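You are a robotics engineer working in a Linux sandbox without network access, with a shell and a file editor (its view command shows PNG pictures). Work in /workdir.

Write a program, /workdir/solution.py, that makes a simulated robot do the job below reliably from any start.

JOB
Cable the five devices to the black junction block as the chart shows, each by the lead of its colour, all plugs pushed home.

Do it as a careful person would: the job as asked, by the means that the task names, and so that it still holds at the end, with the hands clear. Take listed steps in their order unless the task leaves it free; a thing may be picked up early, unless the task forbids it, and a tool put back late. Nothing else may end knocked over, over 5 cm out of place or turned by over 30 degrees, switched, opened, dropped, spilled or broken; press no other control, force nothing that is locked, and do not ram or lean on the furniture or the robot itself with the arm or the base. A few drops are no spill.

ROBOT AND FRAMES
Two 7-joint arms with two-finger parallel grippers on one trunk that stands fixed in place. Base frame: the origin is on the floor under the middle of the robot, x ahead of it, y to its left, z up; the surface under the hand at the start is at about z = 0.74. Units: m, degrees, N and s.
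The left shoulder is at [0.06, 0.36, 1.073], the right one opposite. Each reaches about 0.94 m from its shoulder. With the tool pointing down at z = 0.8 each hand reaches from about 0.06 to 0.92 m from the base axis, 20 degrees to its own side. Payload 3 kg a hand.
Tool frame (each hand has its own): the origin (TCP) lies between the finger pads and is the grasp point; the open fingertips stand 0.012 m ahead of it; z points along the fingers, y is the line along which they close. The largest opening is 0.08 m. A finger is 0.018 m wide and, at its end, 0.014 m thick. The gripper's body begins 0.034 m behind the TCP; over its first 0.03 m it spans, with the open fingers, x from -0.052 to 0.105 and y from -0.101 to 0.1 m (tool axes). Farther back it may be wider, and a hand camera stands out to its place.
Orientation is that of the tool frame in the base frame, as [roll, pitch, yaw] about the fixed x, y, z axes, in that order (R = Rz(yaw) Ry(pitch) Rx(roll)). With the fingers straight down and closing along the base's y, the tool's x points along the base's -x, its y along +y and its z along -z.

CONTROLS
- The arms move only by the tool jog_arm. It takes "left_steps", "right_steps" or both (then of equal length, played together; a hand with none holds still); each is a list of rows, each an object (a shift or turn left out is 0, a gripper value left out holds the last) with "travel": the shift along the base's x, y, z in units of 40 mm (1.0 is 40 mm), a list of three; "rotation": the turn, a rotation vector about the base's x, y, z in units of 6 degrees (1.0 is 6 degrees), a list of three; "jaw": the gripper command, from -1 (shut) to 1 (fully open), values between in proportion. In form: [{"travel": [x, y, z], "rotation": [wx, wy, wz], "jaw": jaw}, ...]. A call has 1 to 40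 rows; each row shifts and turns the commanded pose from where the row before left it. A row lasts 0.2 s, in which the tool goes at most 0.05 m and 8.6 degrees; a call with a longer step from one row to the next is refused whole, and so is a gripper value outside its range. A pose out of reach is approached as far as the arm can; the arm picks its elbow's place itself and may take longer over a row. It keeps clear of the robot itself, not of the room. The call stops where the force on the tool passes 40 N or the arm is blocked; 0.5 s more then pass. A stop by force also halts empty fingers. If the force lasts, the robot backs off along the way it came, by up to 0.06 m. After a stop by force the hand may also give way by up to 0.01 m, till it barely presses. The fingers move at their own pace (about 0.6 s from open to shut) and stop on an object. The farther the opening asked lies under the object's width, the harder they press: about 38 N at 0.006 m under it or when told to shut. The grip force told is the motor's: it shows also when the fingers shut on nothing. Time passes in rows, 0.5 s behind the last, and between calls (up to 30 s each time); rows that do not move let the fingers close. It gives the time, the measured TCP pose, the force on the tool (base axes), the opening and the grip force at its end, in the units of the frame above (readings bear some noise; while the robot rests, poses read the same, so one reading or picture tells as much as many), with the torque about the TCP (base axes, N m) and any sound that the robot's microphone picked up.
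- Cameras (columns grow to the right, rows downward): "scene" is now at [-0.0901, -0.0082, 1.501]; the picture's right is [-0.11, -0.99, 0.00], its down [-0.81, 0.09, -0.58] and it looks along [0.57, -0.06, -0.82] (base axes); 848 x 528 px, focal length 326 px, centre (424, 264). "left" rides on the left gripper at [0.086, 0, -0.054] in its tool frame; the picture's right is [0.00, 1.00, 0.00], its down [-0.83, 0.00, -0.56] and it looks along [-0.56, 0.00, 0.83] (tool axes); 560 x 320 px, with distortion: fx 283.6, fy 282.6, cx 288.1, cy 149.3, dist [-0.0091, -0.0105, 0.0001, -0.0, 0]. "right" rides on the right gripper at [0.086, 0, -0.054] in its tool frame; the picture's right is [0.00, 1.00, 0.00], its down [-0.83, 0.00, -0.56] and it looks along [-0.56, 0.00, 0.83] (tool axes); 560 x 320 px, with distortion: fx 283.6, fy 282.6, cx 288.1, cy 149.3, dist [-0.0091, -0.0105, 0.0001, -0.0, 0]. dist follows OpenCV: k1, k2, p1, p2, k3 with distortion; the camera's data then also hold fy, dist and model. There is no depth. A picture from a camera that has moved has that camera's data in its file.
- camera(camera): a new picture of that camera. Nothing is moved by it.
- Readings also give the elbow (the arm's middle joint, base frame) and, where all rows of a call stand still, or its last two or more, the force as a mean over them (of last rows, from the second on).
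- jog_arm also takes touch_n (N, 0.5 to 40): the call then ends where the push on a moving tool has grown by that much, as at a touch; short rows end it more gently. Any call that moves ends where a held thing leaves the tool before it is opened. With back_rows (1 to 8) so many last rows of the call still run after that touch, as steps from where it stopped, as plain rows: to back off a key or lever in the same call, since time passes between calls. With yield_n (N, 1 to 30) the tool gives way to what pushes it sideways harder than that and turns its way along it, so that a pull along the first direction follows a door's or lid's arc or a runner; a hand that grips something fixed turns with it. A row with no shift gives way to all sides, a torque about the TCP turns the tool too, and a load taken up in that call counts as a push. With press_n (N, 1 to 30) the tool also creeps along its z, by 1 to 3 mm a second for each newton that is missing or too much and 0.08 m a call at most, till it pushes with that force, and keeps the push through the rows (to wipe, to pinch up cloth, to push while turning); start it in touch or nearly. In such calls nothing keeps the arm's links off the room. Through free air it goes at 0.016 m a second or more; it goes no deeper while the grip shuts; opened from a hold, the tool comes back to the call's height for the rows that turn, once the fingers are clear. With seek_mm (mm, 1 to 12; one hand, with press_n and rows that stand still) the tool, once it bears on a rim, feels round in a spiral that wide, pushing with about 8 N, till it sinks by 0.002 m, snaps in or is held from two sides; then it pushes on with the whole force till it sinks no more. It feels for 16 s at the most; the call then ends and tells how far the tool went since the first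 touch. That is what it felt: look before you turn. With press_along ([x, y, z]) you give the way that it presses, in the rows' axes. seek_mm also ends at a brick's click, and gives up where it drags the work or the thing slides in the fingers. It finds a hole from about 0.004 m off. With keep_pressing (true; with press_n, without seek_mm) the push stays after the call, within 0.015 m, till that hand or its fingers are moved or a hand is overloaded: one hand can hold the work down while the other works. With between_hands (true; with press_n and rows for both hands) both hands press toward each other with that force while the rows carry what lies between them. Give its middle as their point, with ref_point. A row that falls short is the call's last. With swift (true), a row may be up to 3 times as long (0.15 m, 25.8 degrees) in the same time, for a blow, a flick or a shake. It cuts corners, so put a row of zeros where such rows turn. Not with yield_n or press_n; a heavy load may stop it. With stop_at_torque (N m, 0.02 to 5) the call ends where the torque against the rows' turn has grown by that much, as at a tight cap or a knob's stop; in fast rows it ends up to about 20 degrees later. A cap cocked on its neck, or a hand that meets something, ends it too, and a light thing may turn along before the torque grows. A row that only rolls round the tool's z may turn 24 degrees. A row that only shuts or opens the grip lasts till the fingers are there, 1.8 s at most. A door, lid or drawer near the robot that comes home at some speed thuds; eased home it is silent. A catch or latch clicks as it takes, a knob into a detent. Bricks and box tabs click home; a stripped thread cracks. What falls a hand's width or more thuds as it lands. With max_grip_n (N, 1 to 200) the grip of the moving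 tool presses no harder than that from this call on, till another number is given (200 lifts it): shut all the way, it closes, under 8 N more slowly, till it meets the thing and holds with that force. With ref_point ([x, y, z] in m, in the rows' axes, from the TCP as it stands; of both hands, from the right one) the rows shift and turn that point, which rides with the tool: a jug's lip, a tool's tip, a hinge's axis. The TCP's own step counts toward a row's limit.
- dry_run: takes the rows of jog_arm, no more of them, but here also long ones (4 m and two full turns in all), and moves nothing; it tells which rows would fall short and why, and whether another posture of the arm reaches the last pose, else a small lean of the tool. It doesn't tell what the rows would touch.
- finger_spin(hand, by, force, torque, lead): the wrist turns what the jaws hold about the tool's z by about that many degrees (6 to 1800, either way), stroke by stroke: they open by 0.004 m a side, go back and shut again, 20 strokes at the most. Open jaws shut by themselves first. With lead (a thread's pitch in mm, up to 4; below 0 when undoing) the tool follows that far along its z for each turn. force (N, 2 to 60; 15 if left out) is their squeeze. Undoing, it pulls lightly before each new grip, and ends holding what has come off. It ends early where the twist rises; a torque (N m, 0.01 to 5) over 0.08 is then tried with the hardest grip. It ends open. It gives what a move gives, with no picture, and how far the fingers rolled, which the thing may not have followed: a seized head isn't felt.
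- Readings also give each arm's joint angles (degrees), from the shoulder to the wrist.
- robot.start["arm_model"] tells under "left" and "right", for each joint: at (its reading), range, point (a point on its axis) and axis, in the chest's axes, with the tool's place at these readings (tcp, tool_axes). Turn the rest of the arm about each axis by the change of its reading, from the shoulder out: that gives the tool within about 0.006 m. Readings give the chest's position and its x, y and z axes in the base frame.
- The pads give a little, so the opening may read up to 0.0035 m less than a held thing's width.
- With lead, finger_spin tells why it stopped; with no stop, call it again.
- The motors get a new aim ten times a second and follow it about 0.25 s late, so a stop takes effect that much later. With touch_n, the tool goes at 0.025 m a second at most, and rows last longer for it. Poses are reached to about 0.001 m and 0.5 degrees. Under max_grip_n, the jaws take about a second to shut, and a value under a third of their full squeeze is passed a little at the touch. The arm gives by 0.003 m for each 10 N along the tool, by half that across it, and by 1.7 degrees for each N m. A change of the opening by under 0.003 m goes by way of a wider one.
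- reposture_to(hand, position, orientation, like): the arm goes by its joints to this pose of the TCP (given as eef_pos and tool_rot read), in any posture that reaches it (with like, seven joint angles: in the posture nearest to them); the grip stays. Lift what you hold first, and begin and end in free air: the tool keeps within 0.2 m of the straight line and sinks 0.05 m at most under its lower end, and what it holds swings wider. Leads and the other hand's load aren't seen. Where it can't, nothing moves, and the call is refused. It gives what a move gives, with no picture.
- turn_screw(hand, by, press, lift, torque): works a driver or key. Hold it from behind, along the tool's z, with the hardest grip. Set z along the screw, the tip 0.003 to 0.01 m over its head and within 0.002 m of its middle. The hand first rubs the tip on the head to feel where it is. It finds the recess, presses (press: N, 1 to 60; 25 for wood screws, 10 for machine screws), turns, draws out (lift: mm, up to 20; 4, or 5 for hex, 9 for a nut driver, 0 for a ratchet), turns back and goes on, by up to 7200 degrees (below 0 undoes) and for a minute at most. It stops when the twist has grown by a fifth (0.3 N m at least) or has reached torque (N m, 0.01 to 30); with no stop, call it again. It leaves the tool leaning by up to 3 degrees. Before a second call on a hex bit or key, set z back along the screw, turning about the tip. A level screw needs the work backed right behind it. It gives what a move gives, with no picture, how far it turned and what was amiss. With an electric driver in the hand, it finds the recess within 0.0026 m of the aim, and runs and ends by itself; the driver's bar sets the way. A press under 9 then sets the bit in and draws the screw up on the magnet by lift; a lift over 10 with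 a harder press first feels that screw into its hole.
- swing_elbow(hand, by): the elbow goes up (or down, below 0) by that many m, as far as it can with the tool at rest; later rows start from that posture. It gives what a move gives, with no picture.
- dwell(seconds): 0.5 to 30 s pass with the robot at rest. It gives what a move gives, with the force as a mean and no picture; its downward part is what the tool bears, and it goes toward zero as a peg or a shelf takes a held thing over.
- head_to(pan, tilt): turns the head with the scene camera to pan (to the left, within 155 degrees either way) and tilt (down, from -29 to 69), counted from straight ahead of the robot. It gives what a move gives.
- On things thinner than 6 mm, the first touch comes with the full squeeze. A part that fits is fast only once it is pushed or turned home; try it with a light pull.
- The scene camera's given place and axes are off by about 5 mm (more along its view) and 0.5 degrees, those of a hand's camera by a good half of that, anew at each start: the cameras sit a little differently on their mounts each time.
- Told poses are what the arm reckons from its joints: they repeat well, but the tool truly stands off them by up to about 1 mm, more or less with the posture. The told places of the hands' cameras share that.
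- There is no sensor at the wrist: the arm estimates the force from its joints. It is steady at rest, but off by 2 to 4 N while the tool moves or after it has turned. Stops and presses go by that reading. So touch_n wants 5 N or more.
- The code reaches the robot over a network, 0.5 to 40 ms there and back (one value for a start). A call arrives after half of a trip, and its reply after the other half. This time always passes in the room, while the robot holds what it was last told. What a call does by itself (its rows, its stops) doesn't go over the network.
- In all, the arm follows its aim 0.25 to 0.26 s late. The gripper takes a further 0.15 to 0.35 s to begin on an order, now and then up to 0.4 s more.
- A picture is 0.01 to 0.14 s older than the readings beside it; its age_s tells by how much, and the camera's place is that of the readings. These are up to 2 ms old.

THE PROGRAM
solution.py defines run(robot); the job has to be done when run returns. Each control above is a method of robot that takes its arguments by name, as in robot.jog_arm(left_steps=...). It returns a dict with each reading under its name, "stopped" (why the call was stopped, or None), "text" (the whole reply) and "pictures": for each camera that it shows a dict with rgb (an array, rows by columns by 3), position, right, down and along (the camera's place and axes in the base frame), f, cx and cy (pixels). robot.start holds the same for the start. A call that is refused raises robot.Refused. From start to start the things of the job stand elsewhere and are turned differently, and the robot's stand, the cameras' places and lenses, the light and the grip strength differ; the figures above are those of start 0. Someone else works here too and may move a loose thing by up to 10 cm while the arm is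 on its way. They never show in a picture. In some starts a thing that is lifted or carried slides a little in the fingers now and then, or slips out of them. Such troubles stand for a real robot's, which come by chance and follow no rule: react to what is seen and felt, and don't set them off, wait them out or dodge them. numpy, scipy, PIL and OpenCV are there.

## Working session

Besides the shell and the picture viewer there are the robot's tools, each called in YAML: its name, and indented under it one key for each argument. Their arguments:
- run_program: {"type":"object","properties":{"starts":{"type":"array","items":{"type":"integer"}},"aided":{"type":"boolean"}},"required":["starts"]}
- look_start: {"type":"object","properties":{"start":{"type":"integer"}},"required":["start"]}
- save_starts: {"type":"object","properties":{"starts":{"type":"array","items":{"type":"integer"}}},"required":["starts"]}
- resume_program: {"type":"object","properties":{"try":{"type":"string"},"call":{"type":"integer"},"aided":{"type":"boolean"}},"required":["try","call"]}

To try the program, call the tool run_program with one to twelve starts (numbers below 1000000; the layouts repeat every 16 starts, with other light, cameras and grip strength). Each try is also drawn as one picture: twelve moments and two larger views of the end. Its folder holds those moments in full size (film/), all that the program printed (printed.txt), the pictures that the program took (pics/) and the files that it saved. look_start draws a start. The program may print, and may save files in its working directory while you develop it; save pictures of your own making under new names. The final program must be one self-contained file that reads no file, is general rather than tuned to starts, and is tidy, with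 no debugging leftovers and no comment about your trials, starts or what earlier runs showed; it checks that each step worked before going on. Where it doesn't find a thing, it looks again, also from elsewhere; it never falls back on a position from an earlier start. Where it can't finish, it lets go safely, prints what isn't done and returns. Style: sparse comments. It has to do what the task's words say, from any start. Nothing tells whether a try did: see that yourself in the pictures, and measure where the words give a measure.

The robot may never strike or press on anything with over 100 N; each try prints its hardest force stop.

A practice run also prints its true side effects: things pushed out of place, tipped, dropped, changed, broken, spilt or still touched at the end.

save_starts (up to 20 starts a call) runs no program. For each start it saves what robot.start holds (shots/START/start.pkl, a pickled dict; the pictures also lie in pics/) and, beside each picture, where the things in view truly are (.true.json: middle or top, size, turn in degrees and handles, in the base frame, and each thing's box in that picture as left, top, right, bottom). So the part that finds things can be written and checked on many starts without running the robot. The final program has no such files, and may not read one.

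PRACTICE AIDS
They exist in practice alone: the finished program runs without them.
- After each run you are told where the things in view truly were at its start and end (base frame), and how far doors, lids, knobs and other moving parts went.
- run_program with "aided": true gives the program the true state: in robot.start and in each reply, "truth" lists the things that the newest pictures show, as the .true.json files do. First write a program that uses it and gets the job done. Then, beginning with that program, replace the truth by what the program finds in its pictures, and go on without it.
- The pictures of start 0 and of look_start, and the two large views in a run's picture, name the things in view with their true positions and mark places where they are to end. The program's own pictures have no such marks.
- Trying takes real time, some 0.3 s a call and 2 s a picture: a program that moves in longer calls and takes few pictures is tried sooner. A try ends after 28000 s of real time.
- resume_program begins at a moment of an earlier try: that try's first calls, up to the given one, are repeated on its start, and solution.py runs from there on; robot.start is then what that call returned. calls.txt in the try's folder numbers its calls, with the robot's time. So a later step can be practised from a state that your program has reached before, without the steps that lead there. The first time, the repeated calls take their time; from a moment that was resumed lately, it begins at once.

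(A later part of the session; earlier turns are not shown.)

View /workdir/tmp/a.png

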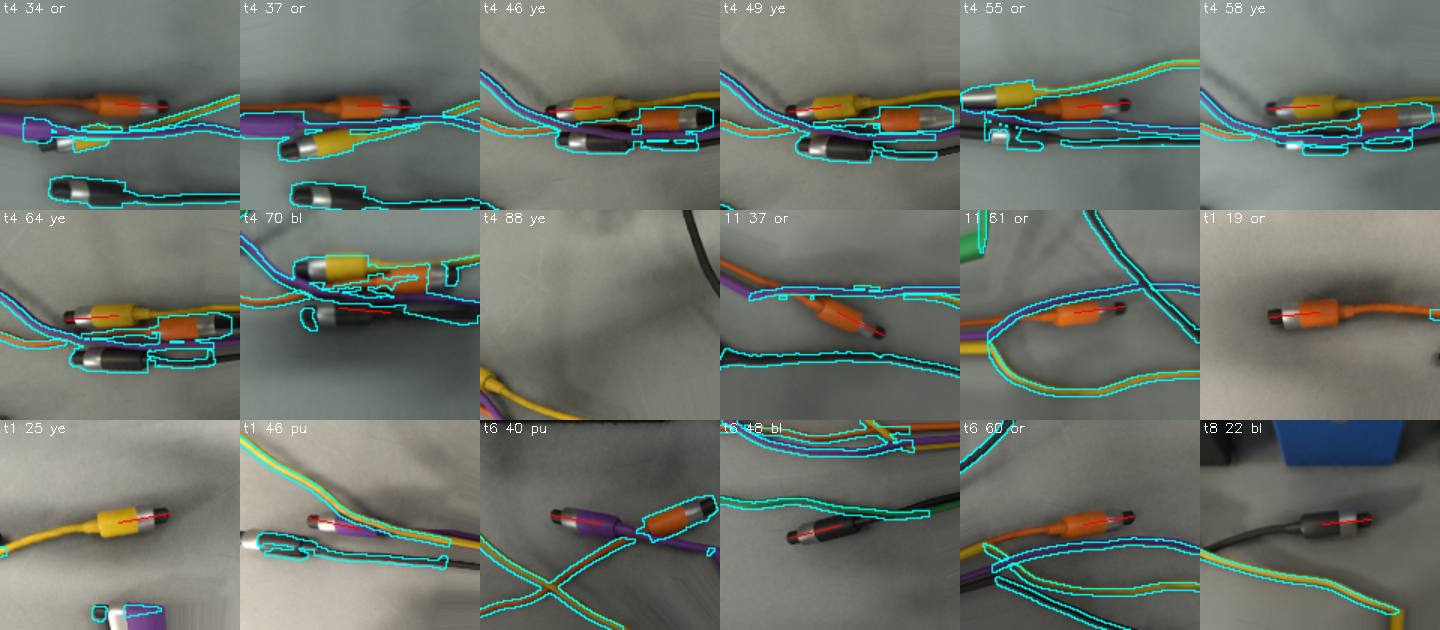

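```bash
cd /workdir; wc -l src/*.py; cat src/d_job.py
```

```text
   84 src/a_geom.py
   76 src/b_chart.py
   34 src/b_mount.py
  112 src/b_plugs.py
  114 src/b_row.py
  116 src/b_zgrasp.py
   92 src/c_arms.py
  434 src/d_job.py
 1062 total


EASY_JOINTS = (0.0, 0.0, 0.0, 125.0, 0.0, 60.0, 0.0)
OPEN = 0.08


class Job:
    def __init__(self, robot):
        self.arms = Arms(robot)
        self.mount = {hand: np.zeros(3) for hand in HANDS}
        self.row, self.sockets, self.ends = None, [], {}
        self.benches, self.loose = {}, []
        self.scan_shift = 0.0
        self.setbacks = collections.Counter()

    def look(self, hand):
        return correct(self.arms.look(hand), self.mount[hand])

    def clear(self, pos, rot, opening):
        return not collides(pos, rot, opening, self.row, self.sockets)

    def near_hand(self, pos):
        return "left" if self.row.side(pos) > 0 else "right"

    def mate(self, socket):
        return next(s for s in self.ends[socket.colour] if s is not socket)

    @staticmethod
    def parked(hand):
        return np.array([0.42, 0.6 * SIDE[hand], 1.08]), tool_rot(0, 0), OPEN

    def raised(self, hand, height=0.1):
        pos, rot = self.arms.aim[hand]
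        back = np.clip(0.06 - self.row.depth(pos), 0, 0.2 * height)
        return pos + max(TABLE + height - pos[2], 0) * UP - back * self.row.ahead, rot

    def withdraw(self, variant=0):
        """Both hands up to where they overlook the bench, in an easy posture."""
        depth, side, z = ((0.19, 0.3, 1.055), (0.16, 0.2, 1.02), (0.21, 0.42, 1.08))[variant % 3]
        poses = {hand: (self.row.at(depth, side * SIDE[hand], z), tool_rot(0, -15), OPEN) for hand in HANDS}
        self.arms.move({hand: [self.raised(hand), poses[hand]] for hand in HANDS})
        for hand in HANDS:
            if not self.arms.is_at(hand, poses[hand], 0.02) or np.abs(self.arms.joints(hand) - EASY_JOINTS).max() > 90:
                if self.arms.pose(hand)[0][2] < 1.0:
                    self.arms.move({hand: [self.raised(hand, 0.28)]})
                self.arms.reposture(hand, poses[hand], EASY_JOINTS)
        if min(map(self.arms.width, HANDS)) < OPEN - 0.003:
            self.arms.move({hand: [OPEN] for hand in HANDS})

    def scan_row(self):
        views = {hand: [] for hand in HANDS}
        for sides in ((0.32, 0.0), (0.16, -0.16), (0.0, -0.32)):
            self.arms.move({hand: [(self.rough_row.at(0.065, side + self.scan_shift, TABLE + 0.13), tool_rot(self.rough_row.yaw, 13), OPEN)]
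                            for hand, side in zip(HANDS, sides)})
            for hand in HANDS:
                views[hand].append(self.arms.look(hand))
        return views

    def measure_sockets(self):
        views = self.scan_row()
        for hand in HANDS:
            self.mount[hand] = mount_error(views[hand] + [View(self.arms.robot.start["pictures"][hand])])
            for view in views[hand]:
                correct(view, self.mount[hand])
        rows = fit_row(views, self.row)
        sockets = find_sockets(views, rows) if rows else []
        if sorted(s.on_block for s in sockets) != [False] * 5 + [True] * 5:
            return False
        self.row, self.sockets = rows["left"], sockets
        return True

    def learn_chart(self, scene):
        height, width = scene.rgb.shape[:2]
        upper = scene.rgb[:height // 2 + 20, width // 5:-width // 5]
        self.ends = read_chart(cv2.resize(upper, None, fx=1.5, fy=1.5, interpolation=cv2.INTER_CUBIC), self.sockets)
        for hand, depth, side in (("left", 0.13, 0.03), ("right", 0.13, -0.1), ("left", 0.08, 0.15)):
            if not self.ends:
                self.withdraw()
                self.arms.move({hand: [(self.row.at(depth, side, 1.17), tool_rot(0, 32))], OTHER[hand]: [self.parked(OTHER[hand])]})
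                self.ends = read_chart(cv2.rotate(self.look(hand).rgb, cv2.ROTATE_180), self.sockets)
        for colour, pair in (self.ends or {}).items():
            for socket in pair:
                socket.colour = colour
        return bool(self.ends)

    def learn_layout(self):
        for pan, tilt, self.scan_shift in ((0, 48, 0.0), (10, 44, 0.025), (-10, 52, -0.025)):
            self.arms.move({hand: [self.parked(hand)] for hand in HANDS})
            self.arms.note(self.arms.call("head_to", pan=pan, tilt=tilt))
            scene = self.arms.look("scene")
            self.row = self.rough_row = find_block(scene)
            if self.row:
                if self.measure_sockets() and self.learn_chart(scene):
                    return True
                self.withdraw()
        return False

    def is_loose(self, plug):
        return not any(s.home and s.colour == plug.colour and self.row.depth(plug.pos) < 0.025
                       and abs(self.row.side(plug.pos) - s.side) < 0.04 and abs(plug.way @ self.row.left) < 0.6 for s in self.sockets)

    def survey(self, variant):
        """Finds the loose plugs. Returns the colours of which it sees more than there should be."""
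        self.withdraw(variant)
        self.benches = {hand: Bench(self.look(hand), self.row, (0, 0.31), sides) for hand, sides in zip(HANDS, ((-0.09, 0.63), (-0.68, 0.09)))}
        found = [p for p in distinct([p for bench in self.benches.values() for p in bench.plugs()]) if self.is_loose(p)]
        self.loose, surplus = [], []
        for colour, pair in self.ends.items():
            same = [p for p in found if p.colour == colour and p.score > 0.55]
            wanted = sum(not s.home for s in pair)
            self.loose += same[:wanted]
            if any(p.score > 0.68 for p in same[wanted:]):
                surplus.append(colour)
        return surplus

    def socket_for(self, plug):
        free = sorted((s for s in self.ends[plug.colour] if not s.home), key=lambda s: s.side)
        mates = [p for p in self.loose if p.colour == plug.colour and p is not plug]
        leftward = plug.pos - mates[0].pos if mates else plug.way
        return free[-1] if leftward @ self.row.left > 0 else free[0]

    def lies_across(self, plug, socket):
        """True for the device end of a lead that still lies in front of the block, where later cables would hook round it."""
        outward = np.sign(socket.side) * self.row.side(plug.pos)
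        return not socket.on_block and not self.mate(socket).home and outward < 0.54 - 0.13 * self.setbacks[socket, "drag"]

    def order_cost(self, plug, socket):
        """Leads are drawn aside first, then come near plugs and block ends; no loop goes over a plug that still lies loose."""
        depth, mate = self.row.depth(plug.pos), self.mate(socket)
        if self.lies_across(plug, socket):
            return -3 - 6 * depth
        if depth < 0.055:
            return 4 * depth - 0.6
        low, high = sorted((socket.side, mate.side if mate.home else socket.side))
        cost = 0.2 + max(abs(low), abs(high)) if mate.home else 6 * depth + (0.5 if socket.on_block else 3.0)
        for other in self.loose:
            if other.colour != plug.colour and low - 0.06 < self.row.side(other.pos) < high + 0.06:
                cost += np.interp(self.row.depth(other.pos), (0.12, 0.2, 0.26) if mate.home else (0.08, 0.13, 0.17), (3, 2, 0))
        return cost

    def options(self, plug, socket, bench, others):
        """The best grasp of each sort, cheapest first."""
        around = Surroundings(bench, plug, [p for p in others if p is not plug])
        best = {}
        for grasp in sorted((*side_grasps(plug, around), *end_grasps(plug, around)), key=lambda g: g.cost):
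            grasp.cost += 0.8 * self.setbacks[socket, grasp.kind]
            if not (grasp.final and self.lies_across(plug, socket)) and self.clear(*grasp.pose(), grasp.opening):
                best.setdefault((grasp.kind, round(grasp.lean / 22), round(wrap(grasp.yaw - plug.yaw) / 100)), grasp)
        return sorted(best.values(), key=lambda g: g.cost)

    def hover(self, plug, grasp):
        poses = [(plug.pos + 0.112 * UP - back * heading(grasp.yaw), tool_rot(grasp.yaw, lean), OPEN)
                 for back, lean in ((0.0, min(grasp.lean, 4)), (0.03, 8), (0.05, 14), (0.07, 20))]
        return next((pose for pose in poses if self.clear(*pose)), poses[-1])

    def seat(self, hand, socket, reach, rise, lean):
        """The hand's pose when a plug is home whose tip lies `reach` ahead of the TCP and `rise` under it."""
        return socket.place[hand] - (reach - NOSE_IN) * self.row.ahead + rise * UP, tool_rot(self.row.yaw, lean)

    def carry_path(self, hand, plug, grasp, socket):
        offset = grasp.pos - plug.pos
        pos, rot = self.seat(hand, socket, TIP - offset @ plug.way, offset[2], grasp.lean)
        path = [grasp.pose(0.045)]
        if abs(grasp.yaw) > 120:
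            path.append((path[0][0], tool_rot(np.sign(grasp.yaw) * 90, grasp.lean)))
        return path + [(pos - back * self.row.ahead + up * UP, rot) for back, up in ((0.075, 0.032), (0.035, 0.008), (0.019, 0), (0, 0))]

    def free_spot(self, plug, socket):
        """A place nearby where the plug would lie clear of the other leads, and that few of them bar."""
        bench = self.benches[self.near_hand(plug.pos)]
        around = Surroundings(bench, plug, [p for p in self.loose if np.linalg.norm(p.pos - plug.pos) > 0.012])
        taken = (around.height > 0) & (cv2.dilate(bench.shares[plug.colour], disc(5)) < 0.3)
        room = cv2.distanceTransform((~taken & bench.seen).astype(np.uint8), cv2.DIST_L2, 3) / 1000
        spots = bench.points[::6, ::6]
        shift, depth, side = spots - plug.pos, self.row.depth(spots), self.row.side(spots)
        barred = cv2.blur(taken.astype(np.float32), (7, 7))
        crossed = np.mean([bench.read(barred, plug.pos + part * shift) for part in np.linspace(0.1, 1, 20)], 0)
        base = (4 + 40 * crossed) * np.linalg.norm(shift, axis=2) + 4 * np.maximum(-shift @ plug.way, 0)
        base += 100 * np.maximum(0.13 - depth, 0) + 10 * np.maximum(depth - 0.2, 0) + 20 * np.maximum(0.37 - spots[..., 0], 0)
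        base += 50 * np.maximum(np.abs(side) - 0.52, 0)
        if self.mate(socket).home:
            base += 100 * np.maximum(np.hypot(depth - 0.03, side - self.mate(socket).side) - 0.45, 0)
        best = np.inf, None
        for turn in (0, -20, 20, -40, 40):
            way = heading(plug.yaw + turn)
            lack = np.max([need - bench.read(room, spots + along * way) for along, need in ((-0.03, 0.012), (-0.003, 0.034), (0.025, 0.016))], 0)
            cost = base + 40 * np.maximum(lack, 0) + 100 * np.maximum(lack - 0.015, 0) + abs(turn) / 100 + 3 * max(-way @ self.row.ahead, 0)
            if cost.min() < best[0]:
                best = cost.min(), Plug(plug.colour, spots[np.unravel_index(cost.argmin(), cost.shape)], plug.yaw + turn)
        return best[1]

    def berth(self, plug, socket):
        """The outermost free place at that end of the bench where the plug's device stands."""
        way = np.sign(socket.side)
        count = sum(not s.on_block and s.side * way > 0 for s in self.sockets)
        spots = [self.row.at(0.125 + 0.05 * k, min(0.6 * way, 0.575), TABLE + RADIUS) for k in reversed(range(count))]
        room = lambda spot: min([0.04] + [np.linalg.norm(p.pos - spot) for p in self.loose if p.colour != plug.colour])
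        return Plug(plug.colour, max(spots, key=room), self.row.yaw + 90 * way)

    def shift_path(self, plug, grasp, spot):
        turn = Rotation.from_euler("z", spot.yaw - plug.yaw, degrees=True).as_matrix()
        pos, rot = spot.pos + turn @ (grasp.pos - plug.pos), turn @ grasp.rot
        if not self.clear(pos, rot, grasp.opening):
            rot = grasp.rot
        away = 0.012 * self.row.ahead * (self.row.depth(plug.pos) < 0.06)
        return [(grasp.pos + 0.022 * UP - away, grasp.rot), (pos + 0.022 * UP, rot), (pos + 0.01 * UP, rot), (pos, rot)]

    def onward_path(self, hand, plug, grasp, socket):
        if grasp.final:
            return self.carry_path(hand, plug, grasp, socket)
        return self.shift_path(plug, grasp, (self.berth if self.lies_across(plug, socket) else self.free_spot)(plug, socket))

    def reaches(self, hand, path):
        return self.arms.can_follow({hand: path, OTHER[hand]: [self.parked(OTHER[hand])]})

    def choose(self):
        """The next plug to take, with its socket, a hand that reaches and its grasp. No grasp stands for a tug at its cable."""
        choices = []
        for plug in self.loose:
            socket = self.socket_for(plug)
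            order = self.order_cost(plug, socket)
            for grasp, hand in itertools.product(self.options(plug, socket, self.benches[self.near_hand(plug.pos)], self.loose), HANDS):
                across = max(-SIDE[hand] * ((plug.pos + socket.pos)[1] / 2 if grasp.final else plug.pos[1]), 0)
                if across < 0.45 and grasp.cost < 4:
                    choices.append((order + 0.3 * grasp.cost + 0.4 * max(grasp.cost - 2.2, 0) + 2 * across, hand, plug, socket, grasp))
            choices.append((order + 1.7 + self.setbacks[socket, "tug"], None, plug, socket, None))
        for _, hand, plug, socket, grasp in sorted(choices, key=lambda c: c[0]):
            if not grasp or self.reaches(hand, [self.hover(plug, grasp), grasp.pose()] + self.onward_path(hand, plug, grasp, socket)):
                return hand, plug, socket, grasp
        return None

    def close_look(self, hand, plug, socket, planned):
        """Finds the plug again from just above it, and settles the grasp."""
        self.arms.move({hand: [self.hover(plug, planned)], OTHER[hand]: [self.parked(OTHER[hand])]})
        if not self.arms.is_at(hand, self.hover(plug, planned), 0.02):
            return None
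        depth, side = self.row.depth(plug.pos), self.row.side(plug.pos)
        bench = Bench(self.look(hand), self.row, (depth - 0.08, depth + 0.08), (side - 0.08, side + 0.08))
        seen = [p for p in bench.plugs() if self.is_loose(p)]
        same = [p for p in seen if p.colour == plug.colour and np.linalg.norm(p.pos - plug.pos) < 0.025 and p.way @ plug.way > 0.9]
        if not same:
            return None
        for grasp in self.options(same[0], socket, bench, [p for p in seen if p.score > 0.6]):
            if abs(wrap(grasp.yaw - planned.yaw)) < 45 and grasp.cost < planned.cost + 2.5:
                if self.reaches(hand, [grasp.pose(0.06), grasp.pose()] + self.onward_path(hand, same[0], grasp, socket)):
                    return same[0], grasp
        return None

    def take(self, hand, grasp):
        """Comes down, shuts the fingers and checks the width. Lets go again if it is wrong."""
        move = self.arms.move
        for _ in range(2):
            if move({hand: [(*grasp.pose(0.06), grasp.opening), grasp.pose(0.02)] if self.arms.width(hand) > grasp.opening + 0.004 else [grasp.pose(0.02)]}):
                break
        else:
            return False
        self.lower(hand, grasp.pose())
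        if not self.arms.is_at(hand, grasp.pose(), 0.0065):
            return False
        for _ in range(2):
            grasp.pos = self.arms.pose(hand)[0]
            any(move({hand: [0.0]}, max_grip_n=12 if grasp.kind == "ends" else 200) for _ in range(3))
            grasp.width = self.arms.width(hand)
            if grasp.holds(grasp.width):
                return True
            move({hand: [grasp.opening]})
            if grasp.kind != "ends":
                break
            self.lower(hand, grasp.pose(0.0015 if grasp.width > 0.04 else -0.0025))
        return False

    def lower(self, hand, pose):
        for touch in (6, 9):
            self.arms.move({hand: [pose]}, step=0.008, touch_n=touch)
            if self.arms.is_at(hand, pose, 0.003):
                break

    def put_down(self, hand, grasp, path):
        """True if the lead was still held when it came down."""
        holding = lambda: self.arms.width(hand) > 0.7 * Grasp.WIDTHS[grasp.kind][0]
        if not self.arms.move({hand: path[:-1]}, step=0.03) and holding() and "left the tool" in str(self.arms.now["stopped"]):
            self.arms.move({hand: [0.0] + path[-3:-1]}, step=0.03)
        held = holding()
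        if held:
            pos, rot = self.arms.aim[hand]
            self.lower(hand, (np.append(pos[:2], path[-1][0][2]), rot))
        self.arms.move({hand: [grasp.opening]})
        return held

    def push_home(self, hand, seat):
        """Pushes the held plug in, feeling for the hole if need be. True once its catch has snapped."""
        pos, rot = seat
        ahead, sounds = self.row.ahead, self.arms.sounds
        snaps = sounds["snap"]
        home = lambda: sounds["snap"] > snaps and (pos - self.arms.pose(hand)[0]) @ ahead < 0.007
        self.arms.move({hand: [(pos + 0.008 * ahead, rot)]}, step=0.003, touch_n=20)
        for spiral in (6, 10):
            if home() or self.arms.width(hand) < 0.009:
                break
            pops = sounds["pop"]
            self.arms.move({hand: [(pos - 0.015 * ahead, rot)]}, step=0.01)
            snaps, sounds["pop"] = sounds["snap"], pops
            self.arms.note(self.arms.call("jog_arm", **{hand + "_steps": [{}] * 5}, press_n=18, seek_mm=spiral, press_along=list(ahead)))
        return home()

    def finish(self, hand, plug, grasp, socket, seat):
        """Pushes the plug home and lets go; if that fails, lays it down for another grasp."""
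        socket.home = seat is not None and self.push_home(hand, seat)
        socket.doubtful = False
        if socket.home:
            self.arms.move({hand: [0.03]})
        elif self.arms.width(hand) > 0.009:
            pos, rot = self.arms.aim[hand]
            depth = self.row.depth(pos)
            out = [(pos - max(back - depth, 0) * self.row.ahead + up * UP, rot) for back, up in ((0.05, 0), (0.11, max(TABLE + 0.08 - pos[2], 0)))]
            self.put_down(hand, grasp, out + self.shift_path(plug, grasp, self.free_spot(plug, socket))[1:])
        return socket.home

    def attempt(self, hand, plug, socket, grasp):
        if grasp is None:
            return self.tug(socket)
        closer = self.close_look(hand, plug, socket, grasp)
        if closer is None:
            self.setbacks[socket, grasp.kind] += 0.5
            return
        plug, grasp = closer
        if not self.take(hand, grasp):
            self.setbacks[socket, grasp.kind] += 1
            return
        path = self.onward_path(hand, plug, grasp, socket)
        if grasp.final:
            carried = self.arms.move({hand: path[:-1]}) and grasp.holds(self.arms.width(hand))
            self.setbacks[socket, "final"] += 0.4 * (not self.finish(hand, plug, grasp, socket, path[-1] if carried else None))
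        elif self.put_down(hand, grasp, path):
            self.setbacks[socket, "drag"] += self.lies_across(plug, socket)
            self.forgive(socket)
            self.setbacks[socket, grasp.kind] += 0.3
        else:
            self.setbacks[socket, grasp.kind] += 0.7

    def forgive(self, socket):
        """Grasps that failed deserve another try once the plug lies elsewhere."""
        for kind in Grasp.WIDTHS:
            self.setbacks[socket, kind] *= 0.6

    def tug(self, socket):
        """Draws a lead out by its cable when its plug can't be seen or taken."""
        mate = self.mate(socket)
        self.setbacks[socket, "tug"] += 0.7
        plug = next((p for p in self.loose if p.colour == socket.colour and self.socket_for(p) is socket), None)
        spots = [spot for hand, bench in self.benches.items() for spot in bench.cable(socket.colour) if self.near_hand(spot.pos) == hand]
        spots = [s for s in spots if not (mate.home and np.linalg.norm(s.pos - mate.pos) < 0.16)]
        if not spots:
            return
        outward = lambda spot: np.linalg.norm(spot.pos - mate.pos) if mate.home else np.sign(socket.side - mate.side) * self.row.side(spot.pos)
        end = (plug or max(spots, key=outward)).pos
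        choices = []
        for spot in sorted(spots, key=lambda s: np.linalg.norm(s.pos - end))[:14]:
            around = Surroundings(self.benches[self.near_hand(spot.pos)], spot, self.loose)
            inward = spot.way * np.sign(spot.way @ (spot.pos - end) + 1e-6)
            shift = 0.04 * inward - np.clip(0.17 - self.row.depth(end), -0.11, 0.11) * self.row.ahead
            shift -= np.clip(self.row.depth(spot.pos + shift) - 0.27, 0, None) * -self.row.ahead
            tried = self.setbacks[socket, tuple(np.round(spot.pos / 0.03))]
            for grasp, hand in itertools.product(cable_grasps(spot, around), HANDS):
                across = max(-SIDE[hand] * spot.pos[1], 0)
                if self.clear(*grasp.pose(), grasp.opening) and across < 0.4:
                    choices.append((grasp.cost + 8 * np.linalg.norm(spot.pos - end) + 3 * across + tried, hand, spot, grasp, shift))
        for _, hand, spot, grasp, shift in sorted(choices, key=lambda c: c[0])[:60]:
            path = [grasp.pose(0.015)] + [(grasp.pos + shift + up * UP, grasp.rot) for up in (0.015, 0.008, 0.002)]
            if self.clear(*path[-1], grasp.opening) and self.reaches(hand, [grasp.pose(0.1), grasp.pose()] + path):
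                self.setbacks[socket, tuple(np.round(spot.pos / 0.03))] += 1
                self.arms.move({hand: [grasp.pose(0.1)], OTHER[hand]: [self.parked(OTHER[hand])]})
                if self.take(hand, grasp) and self.put_down(hand, grasp, path):
                    self.forgive(socket)
                return

    def retest(self, socket):
        """Takes a plug that may have come loose and pushes it in anew; marks its socket as open if it is gone."""
        hand = self.near_hand(socket.pos)
        pos, rot = self.seat(hand, socket, TIP + 0.004, 0.006, 20)
        grasp = Grasp("final", pos, self.row.yaw, 20, 0.03, 0)
        self.arms.move({hand: [self.raised(hand), (pos + 0.09 * UP - 0.04 * self.row.ahead, rot)], OTHER[hand]: [self.raised(OTHER[hand]), self.parked(OTHER[hand])]})
        if self.take(hand, grasp):
            lying = Plug(socket.colour, self.row.at(0.13, socket.side, TABLE + RADIUS), self.row.yaw)
            grasp.pos = lying.pos + 0.008 * UP - 0.004 * self.row.ahead
            self.finish(hand, lying, grasp, socket, (pos, rot))
        else:
            self.setbacks[socket, "retest"] += 1
            gone = grasp.width is not None and grasp.width < 0.009
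            socket.home, socket.doubtful = not gone, not gone and self.setbacks[socket, "retest"] < 3

    def check_row(self):
        """Casts doubt on every socket that looks empty from close by."""
        views = [correct(view, self.mount[hand]) for hand, own in self.scan_row().items() for view in own]
        for socket in self.sockets:
            socket.doubtful |= socket.home and socket.looks_empty(views)

    def work(self):
        sounds = self.arms.sounds
        stuck = 0
        for _ in range(70):
            surplus = self.survey(stuck)
            if sounds.pop("pop", 0):
                for socket in self.sockets:
                    socket.doubtful = socket.home
            waiting = [s for s in self.sockets if not s.home]
            if not waiting and not any(s.doubtful for s in self.sockets):
                self.check_row()
                if not any(s.doubtful for s in self.sockets):
                    break
            doubtful = [s for s in self.sockets if s.doubtful and (s.colour in surplus or not waiting)]
            for socket in doubtful:
                self.retest(socket)
                self.withdraw()
            choice = None if doubtful else self.choose()
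            stuck = 0 if choice or doubtful else stuck + 1
            if choice:
                self.attempt(*choice)
            elif stuck > 8:
                break
            elif stuck > 1:
                self.tug(waiting[stuck % len(waiting)])
        self.withdraw()


def run(robot):
    job = Job(robot)
    if not job.learn_layout():
        print("Not done: the sockets or the chart could not be made out.")
        return
    job.work()
    for socket in job.sockets:
        if not socket.home or socket.doubtful:
            print(f"Not done: the {socket.colour} lead's {'block' if socket.on_block else 'device'} end.")
```

```bash
cd /workdir; cat src/c_arms.py src/b_zgrasp.py
```

```text
class Arms:
    """Moves the hands along paths and keeps the latest readings.

    A path lists poses (position, rotation, and optionally an opening to take on the way) and bare openings.
    """

    def __init__(self, robot):
        self.robot = robot
        self.now = robot.start
        self.aim = {hand: self.pose(hand) for hand in HANDS}
        self.sounds = collections.Counter()

    def call(self, name, **arguments):
        reply = getattr(self.robot, name)(**arguments)
        self.sounds.update(sound for sound in ("snap", "pop") if sound in str(reply.get("heard")))
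        return reply

    def pose(self, hand):
        rot = Rotation.from_euler("xyz", self.now[hand + "_tool_rot"], degrees=True)
        return np.array(self.now[hand + "_eef_pos"], float), rot.as_matrix()

    def width(self, hand):
        return self.now[hand + "_width"]

    def joints(self, hand):
        return np.array(self.now[hand + "_joint angles"])

    def rows(self, hand, path, step):
        pos, rot = self.aim[hand]
        rows = []
        for item in path:
            if np.isscalar(item):
                rows.append({"jaw": item / 0.04 - 1})
                continue
            shift = item[0] - pos
            spin = Rotation.from_matrix(item[1] @ rot.T).as_rotvec(degrees=True)
            n = int(max(np.linalg.norm(shift) / step, np.linalg.norm(spin) / (175 * max(step, 0.02)))) + 1
            jaw = {"jaw": item[2] / 0.04 - 1} if len(item) > 2 else {}
            rows += [{"travel": list(shift / n / 0.04), "rotation": list(spin / n / 6), **jaw}] * n
            pos, rot = item[:2]
        return rows

    def calls(self, paths, step):
        plans = {hand: self.rows(hand, path, step) for hand, path in paths.items()}
        length = max(map(len, plans.values()))
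        return [{hand + "_steps": (rows + [{}] * length)[first:min(first + 40, length)] for hand, rows in plans.items()}
                for first in range(0, length, 40)]

    def note(self, reply, goals=None):
        self.now = reply
        for hand in HANDS:
            pos, rot = self.pose(hand)
            goal = (goals or {}).get(hand, self.aim[hand])
            if reply["stopped"] or not self.is_at(hand, goal):
                self.aim[hand] = pos, rot
            else:
                self.aim[hand] = (pos + goal[0]) / 2, Rotation.from_matrix([rot, goal[1]]).mean().as_matrix()
        return reply

    def move(self, paths, step=0.048, **options):
        """Plays the paths together. True if every hand has arrived."""
        for steps in self.calls(paths, step):
            reply = self.call("jog_arm", **steps, **options)
            if reply["stopped"]:
                break
        goals = {hand: item for hand, path in paths.items() for item in path if not np.isscalar(item)}
        self.note(reply, goals)
        return not reply["stopped"] and all(self.is_at(hand, goal) for hand, goal in goals.items())

    def can_follow(self, paths):
        try:
            return "fall short" not in self.call("dry_run", **self.calls(paths, 0.5)[0])["text"]
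        except self.robot.Refused:
            return False

    def reposture(self, hand, pose, like):
        angles = Rotation.from_matrix(pose[1]).as_euler("xyz", degrees=True)
        try:
            self.note(self.call("reposture_to", hand=hand, position=list(pose[0]), orientation=list(angles), like=list(like)))
        except self.robot.Refused:
            return False
        self.aim[hand] = self.pose(hand)
        return self.is_at(hand, pose)

    def is_at(self, hand, goal, within=0.004):
        pos, rot = self.pose(hand)
        return np.linalg.norm(pos - goal[0]) < within and Rotation.from_matrix(rot @ goal[1].T).magnitude() < 12 * within

    def look(self, camera):
        return View(self.call("camera", camera=camera)["pictures"][camera])


TIP = 0.034
NOSE_IN = 0.0115


def hand_shape(opening):
    """Points on the fingers, and on the rest of the hand, in the tool's frame."""
    fingers = [(x, side * (opening / 2 + y), z) for x in (-0.009, 0.009) for side in (1, -1)
               for y, z in ((0, 0.012), (0.014, 0.012), (0, -0.01), (0.016, -0.01), (0.012, -0.022), (0.028, -0.022))]
    body = [(x, y, z) for x in (-0.022, 0.0, 0.028) for y in np.arange(-0.1, 0.101, 0.01) for z in (-0.034, -0.1)]
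    boxes = [(x, y, z) for x, z in ((-0.052, -0.046), (-0.052, -0.085), (0.06, -0.04), (0.094, -0.048)) for y in (-0.018, 0, 0.018)]
    return np.array(fingers), np.array(body + boxes)


def collides(pos, rot, opening, row, sockets):
    fingers, rest = (pos + part @ rot.T for part in hand_shape(opening))
    points = np.vstack([fingers, rest])
    depth, side, height = row.depth(points), row.side(points), points[:, 2] - TABLE
    sides = [s.side for s in sockets]
    along_row = (side < max(sides) + 0.05) & (side > min(sides) - 0.05)
    hit = along_row & (((depth < 0.002) & (height < 0.083)) | ((depth < -0.0095) & (height < 0.225)))
    for socket in sockets:
        if socket.home:
            hit |= (np.abs(side - socket.side) < 0.01) & (height < np.interp(depth, (0.04, 0.05, 0.08, 0.081), (0.051, 0.046, 0.04, -1)))
    return bool(hit.any() or rest[:, 2].min() < TABLE + 0.016)


class Grasp:
    """A way to take a lead. With a final one its plug can be pushed in; the other kinds only serve to move it."""

    WIDTHS = {"final": (0.0122, 0.0156), "side": (0.011, 0.018), "ends": (0.024, 0.05), "cable": (0.0015, 0.008)}

    def __init__(self, kind, pos, yaw, lean, opening, cost):
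        self.kind, self.pos, self.yaw, self.lean, self.opening, self.cost = kind, pos, wrap(yaw), lean, opening, cost
        self.rot = tool_rot(yaw, lean)
        self.final = kind == "final"
        self.width = None

    def pose(self, above=0.0):
        return self.pos + above * UP, self.rot

    def holds(self, width):
        return self.WIDTHS[self.kind][0] < width < self.WIDTHS[self.kind][1]


def tip_drop(lean):
    """How far the fingers' lowest corner lies under the TCP."""
    return 0.012 * np.cos(np.radians(lean)) + 0.009 * np.sin(np.radians(abs(lean)))


class Surroundings:
    """How high other leads lie around a plug, in mm."""

    def __init__(self, bench, plug, others):
        self.bench = bench
        offset = bench.points - plug.pos
        along, across = offset @ plug.way, np.abs(offset @ plug.left)
        own = (along > -0.075) & (along < TIP + 0.006) & (across < np.interp(along, (-0.075, -0.022), (0.02, 0.012)))
        tinted = {colour: bench.shares[colour] > 0.5 for colour in TINTS}
        lying = np.any([mask & ~(own & (colour == plug.colour)) for colour, mask in tinted.items()], 0)
        # Dark patches count as the black lead only if they reach beyond the shadows under the others.
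        dark = cv2.morphologyEx((bench.shares["black"] > 0.7).astype(np.uint8), cv2.MORPH_OPEN, disc(3)) > 0
        dark &= ~(own & ((along > 0.008) | (plug.colour == "black")))
        shaded = own | (cv2.dilate(np.any(list(tinted.values()), 0).astype(np.uint8), disc(11)) > 0)
        count, labels = cv2.connectedComponents(dark.astype(np.uint8))
        lying |= dark & (np.bincount(labels[~shaded & (bench.shares["black"] > 0.9)], minlength=count) > 20)[labels]
        self.height = 5 * cv2.morphologyEx(lying.astype(np.float32), cv2.MORPH_OPEN, np.ones((2, 2)))
        for other in others:
            outline = [other.pos + a * other.way + b * other.left for a, b in
                       ((-0.014, -0.008), (0.025, -0.008), (TIP, -0.005), (TIP, 0.005), (0.025, 0.008), (-0.014, 0.008))]
            cv2.fillPoly(self.height, [bench.pixel(np.array(outline)).astype(np.int32)], 15)

    def amounts(self, centre, yaw, along, across, above=0):
        """Square centimetres covered higher than that, to the left and to the right of a line."""
        strips = [grid(centre, heading(yaw), heading(yaw + turn), np.arange(*along, 0.001), np.arange(*across, 0.001)) for turn in (90, -90)]
        return np.array([(self.bench.read(self.height, strip) > above + 1).sum() / 100 for strip in strips])


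def side_grasps(plug, around):
    """Fingers beside the plug. If they come down askew, the plug turns as they shut."""
    crossed = around.amounts(plug.pos, plug.yaw, (-0.016, 0.026), (0, 0.014)).min() > 0.15
    for kind, turn, lean, shifts, base in (("final", 0, 20, (-0.003, -0.007), 2.0 * crossed), ("side", 0, 4, (0, -0.006, 0.007, 0.014), 1.0),
                                           ("side", 0, 24, (0,), 1.2), ("side", 180, 4, (0, 0.007), 1.3)):
        for shift, skew in itertools.product(shifts, (0, 12, 24) if kind == "final" else (0, 20, 38)):
            yaw = wrap(plug.yaw + turn)
            yaw -= np.clip(yaw, -skew, skew)
            opening = 0.027 + 0.0004 * skew
            centre = plug.pos * [1, 1, 0] + TABLE * UP + shift * plug.way
            under = lambda start, end, above=0: around.amounts(centre, yaw, (-0.012, 0.012), (start, end), above).sum()
            cost = base + skew / 40 + 20 * abs(shift - shifts[0]) + 3 * under(0, opening / 2 + 0.016, 10) + 2 * under(0, 0.006)
            over_cable = under(0.006, opening / 2 + 0.015) > 0.15
            gap = 0.0048 if over_cable else 0.0012
            yield Grasp(kind, centre + (gap + tip_drop(lean)) * UP, yaw, lean, opening, cost + 0.3 * over_cable)


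def end_grasps(plug, around):
    """Fingertips on the plug's nose and on its back, above the cable: this fits in close to the devices."""
    for turn, skew, (lean, short) in itertools.product((90, -90), (0, 10, 20), ((12, 0), (20, 0), (26, 0.002), (30, 0.004), (-25, 0))):
        yaw = wrap(plug.yaw + turn)
        yaw -= np.clip(yaw, -skew, skew)
        centre = plug.pos * [1, 1, 0] + TABLE * UP + 0.009 * plug.way
        cost = 1.6 + abs(lean - 10) / 100 + skew / 20 + abs(yaw) / 300 + 1.5 * around.amounts(centre, yaw, (-0.01, 0.012), (0.016, 0.048), 10).sum()
        rise = 0.0097 + 0.012 / np.cos(np.radians(lean)) - short * np.tan(np.radians(lean))
        grasp = Grasp("ends", centre - short * heading(yaw) + rise * UP, yaw, lean, 0.066, cost)
        grasp.rot = Rotation.from_rotvec(5 * plug.left, degrees=True).as_matrix() @ grasp.rot
        yield grasp


def cable_grasps(spot, around):
    clutter = around.amounts(spot.pos, spot.yaw, (-0.015, 0.015), (0, 0.03)).sum()
    for turn, skew, lean in itertools.product((0, 180), (0, 25, 45), (4, 22, -22)):
        yaw = wrap(spot.yaw + turn)
        yaw -= np.clip(yaw, -skew, skew)
        pos = spot.pos * [1, 1, 0] + (TABLE + 0.0003 + tip_drop(lean)) * UP
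        yield Grasp("cable", pos, yaw, lean, 0.024 + 0.0004 * skew, clutter + skew / 50 + abs(lean - 4) / 100 + abs(yaw) / 300)
```

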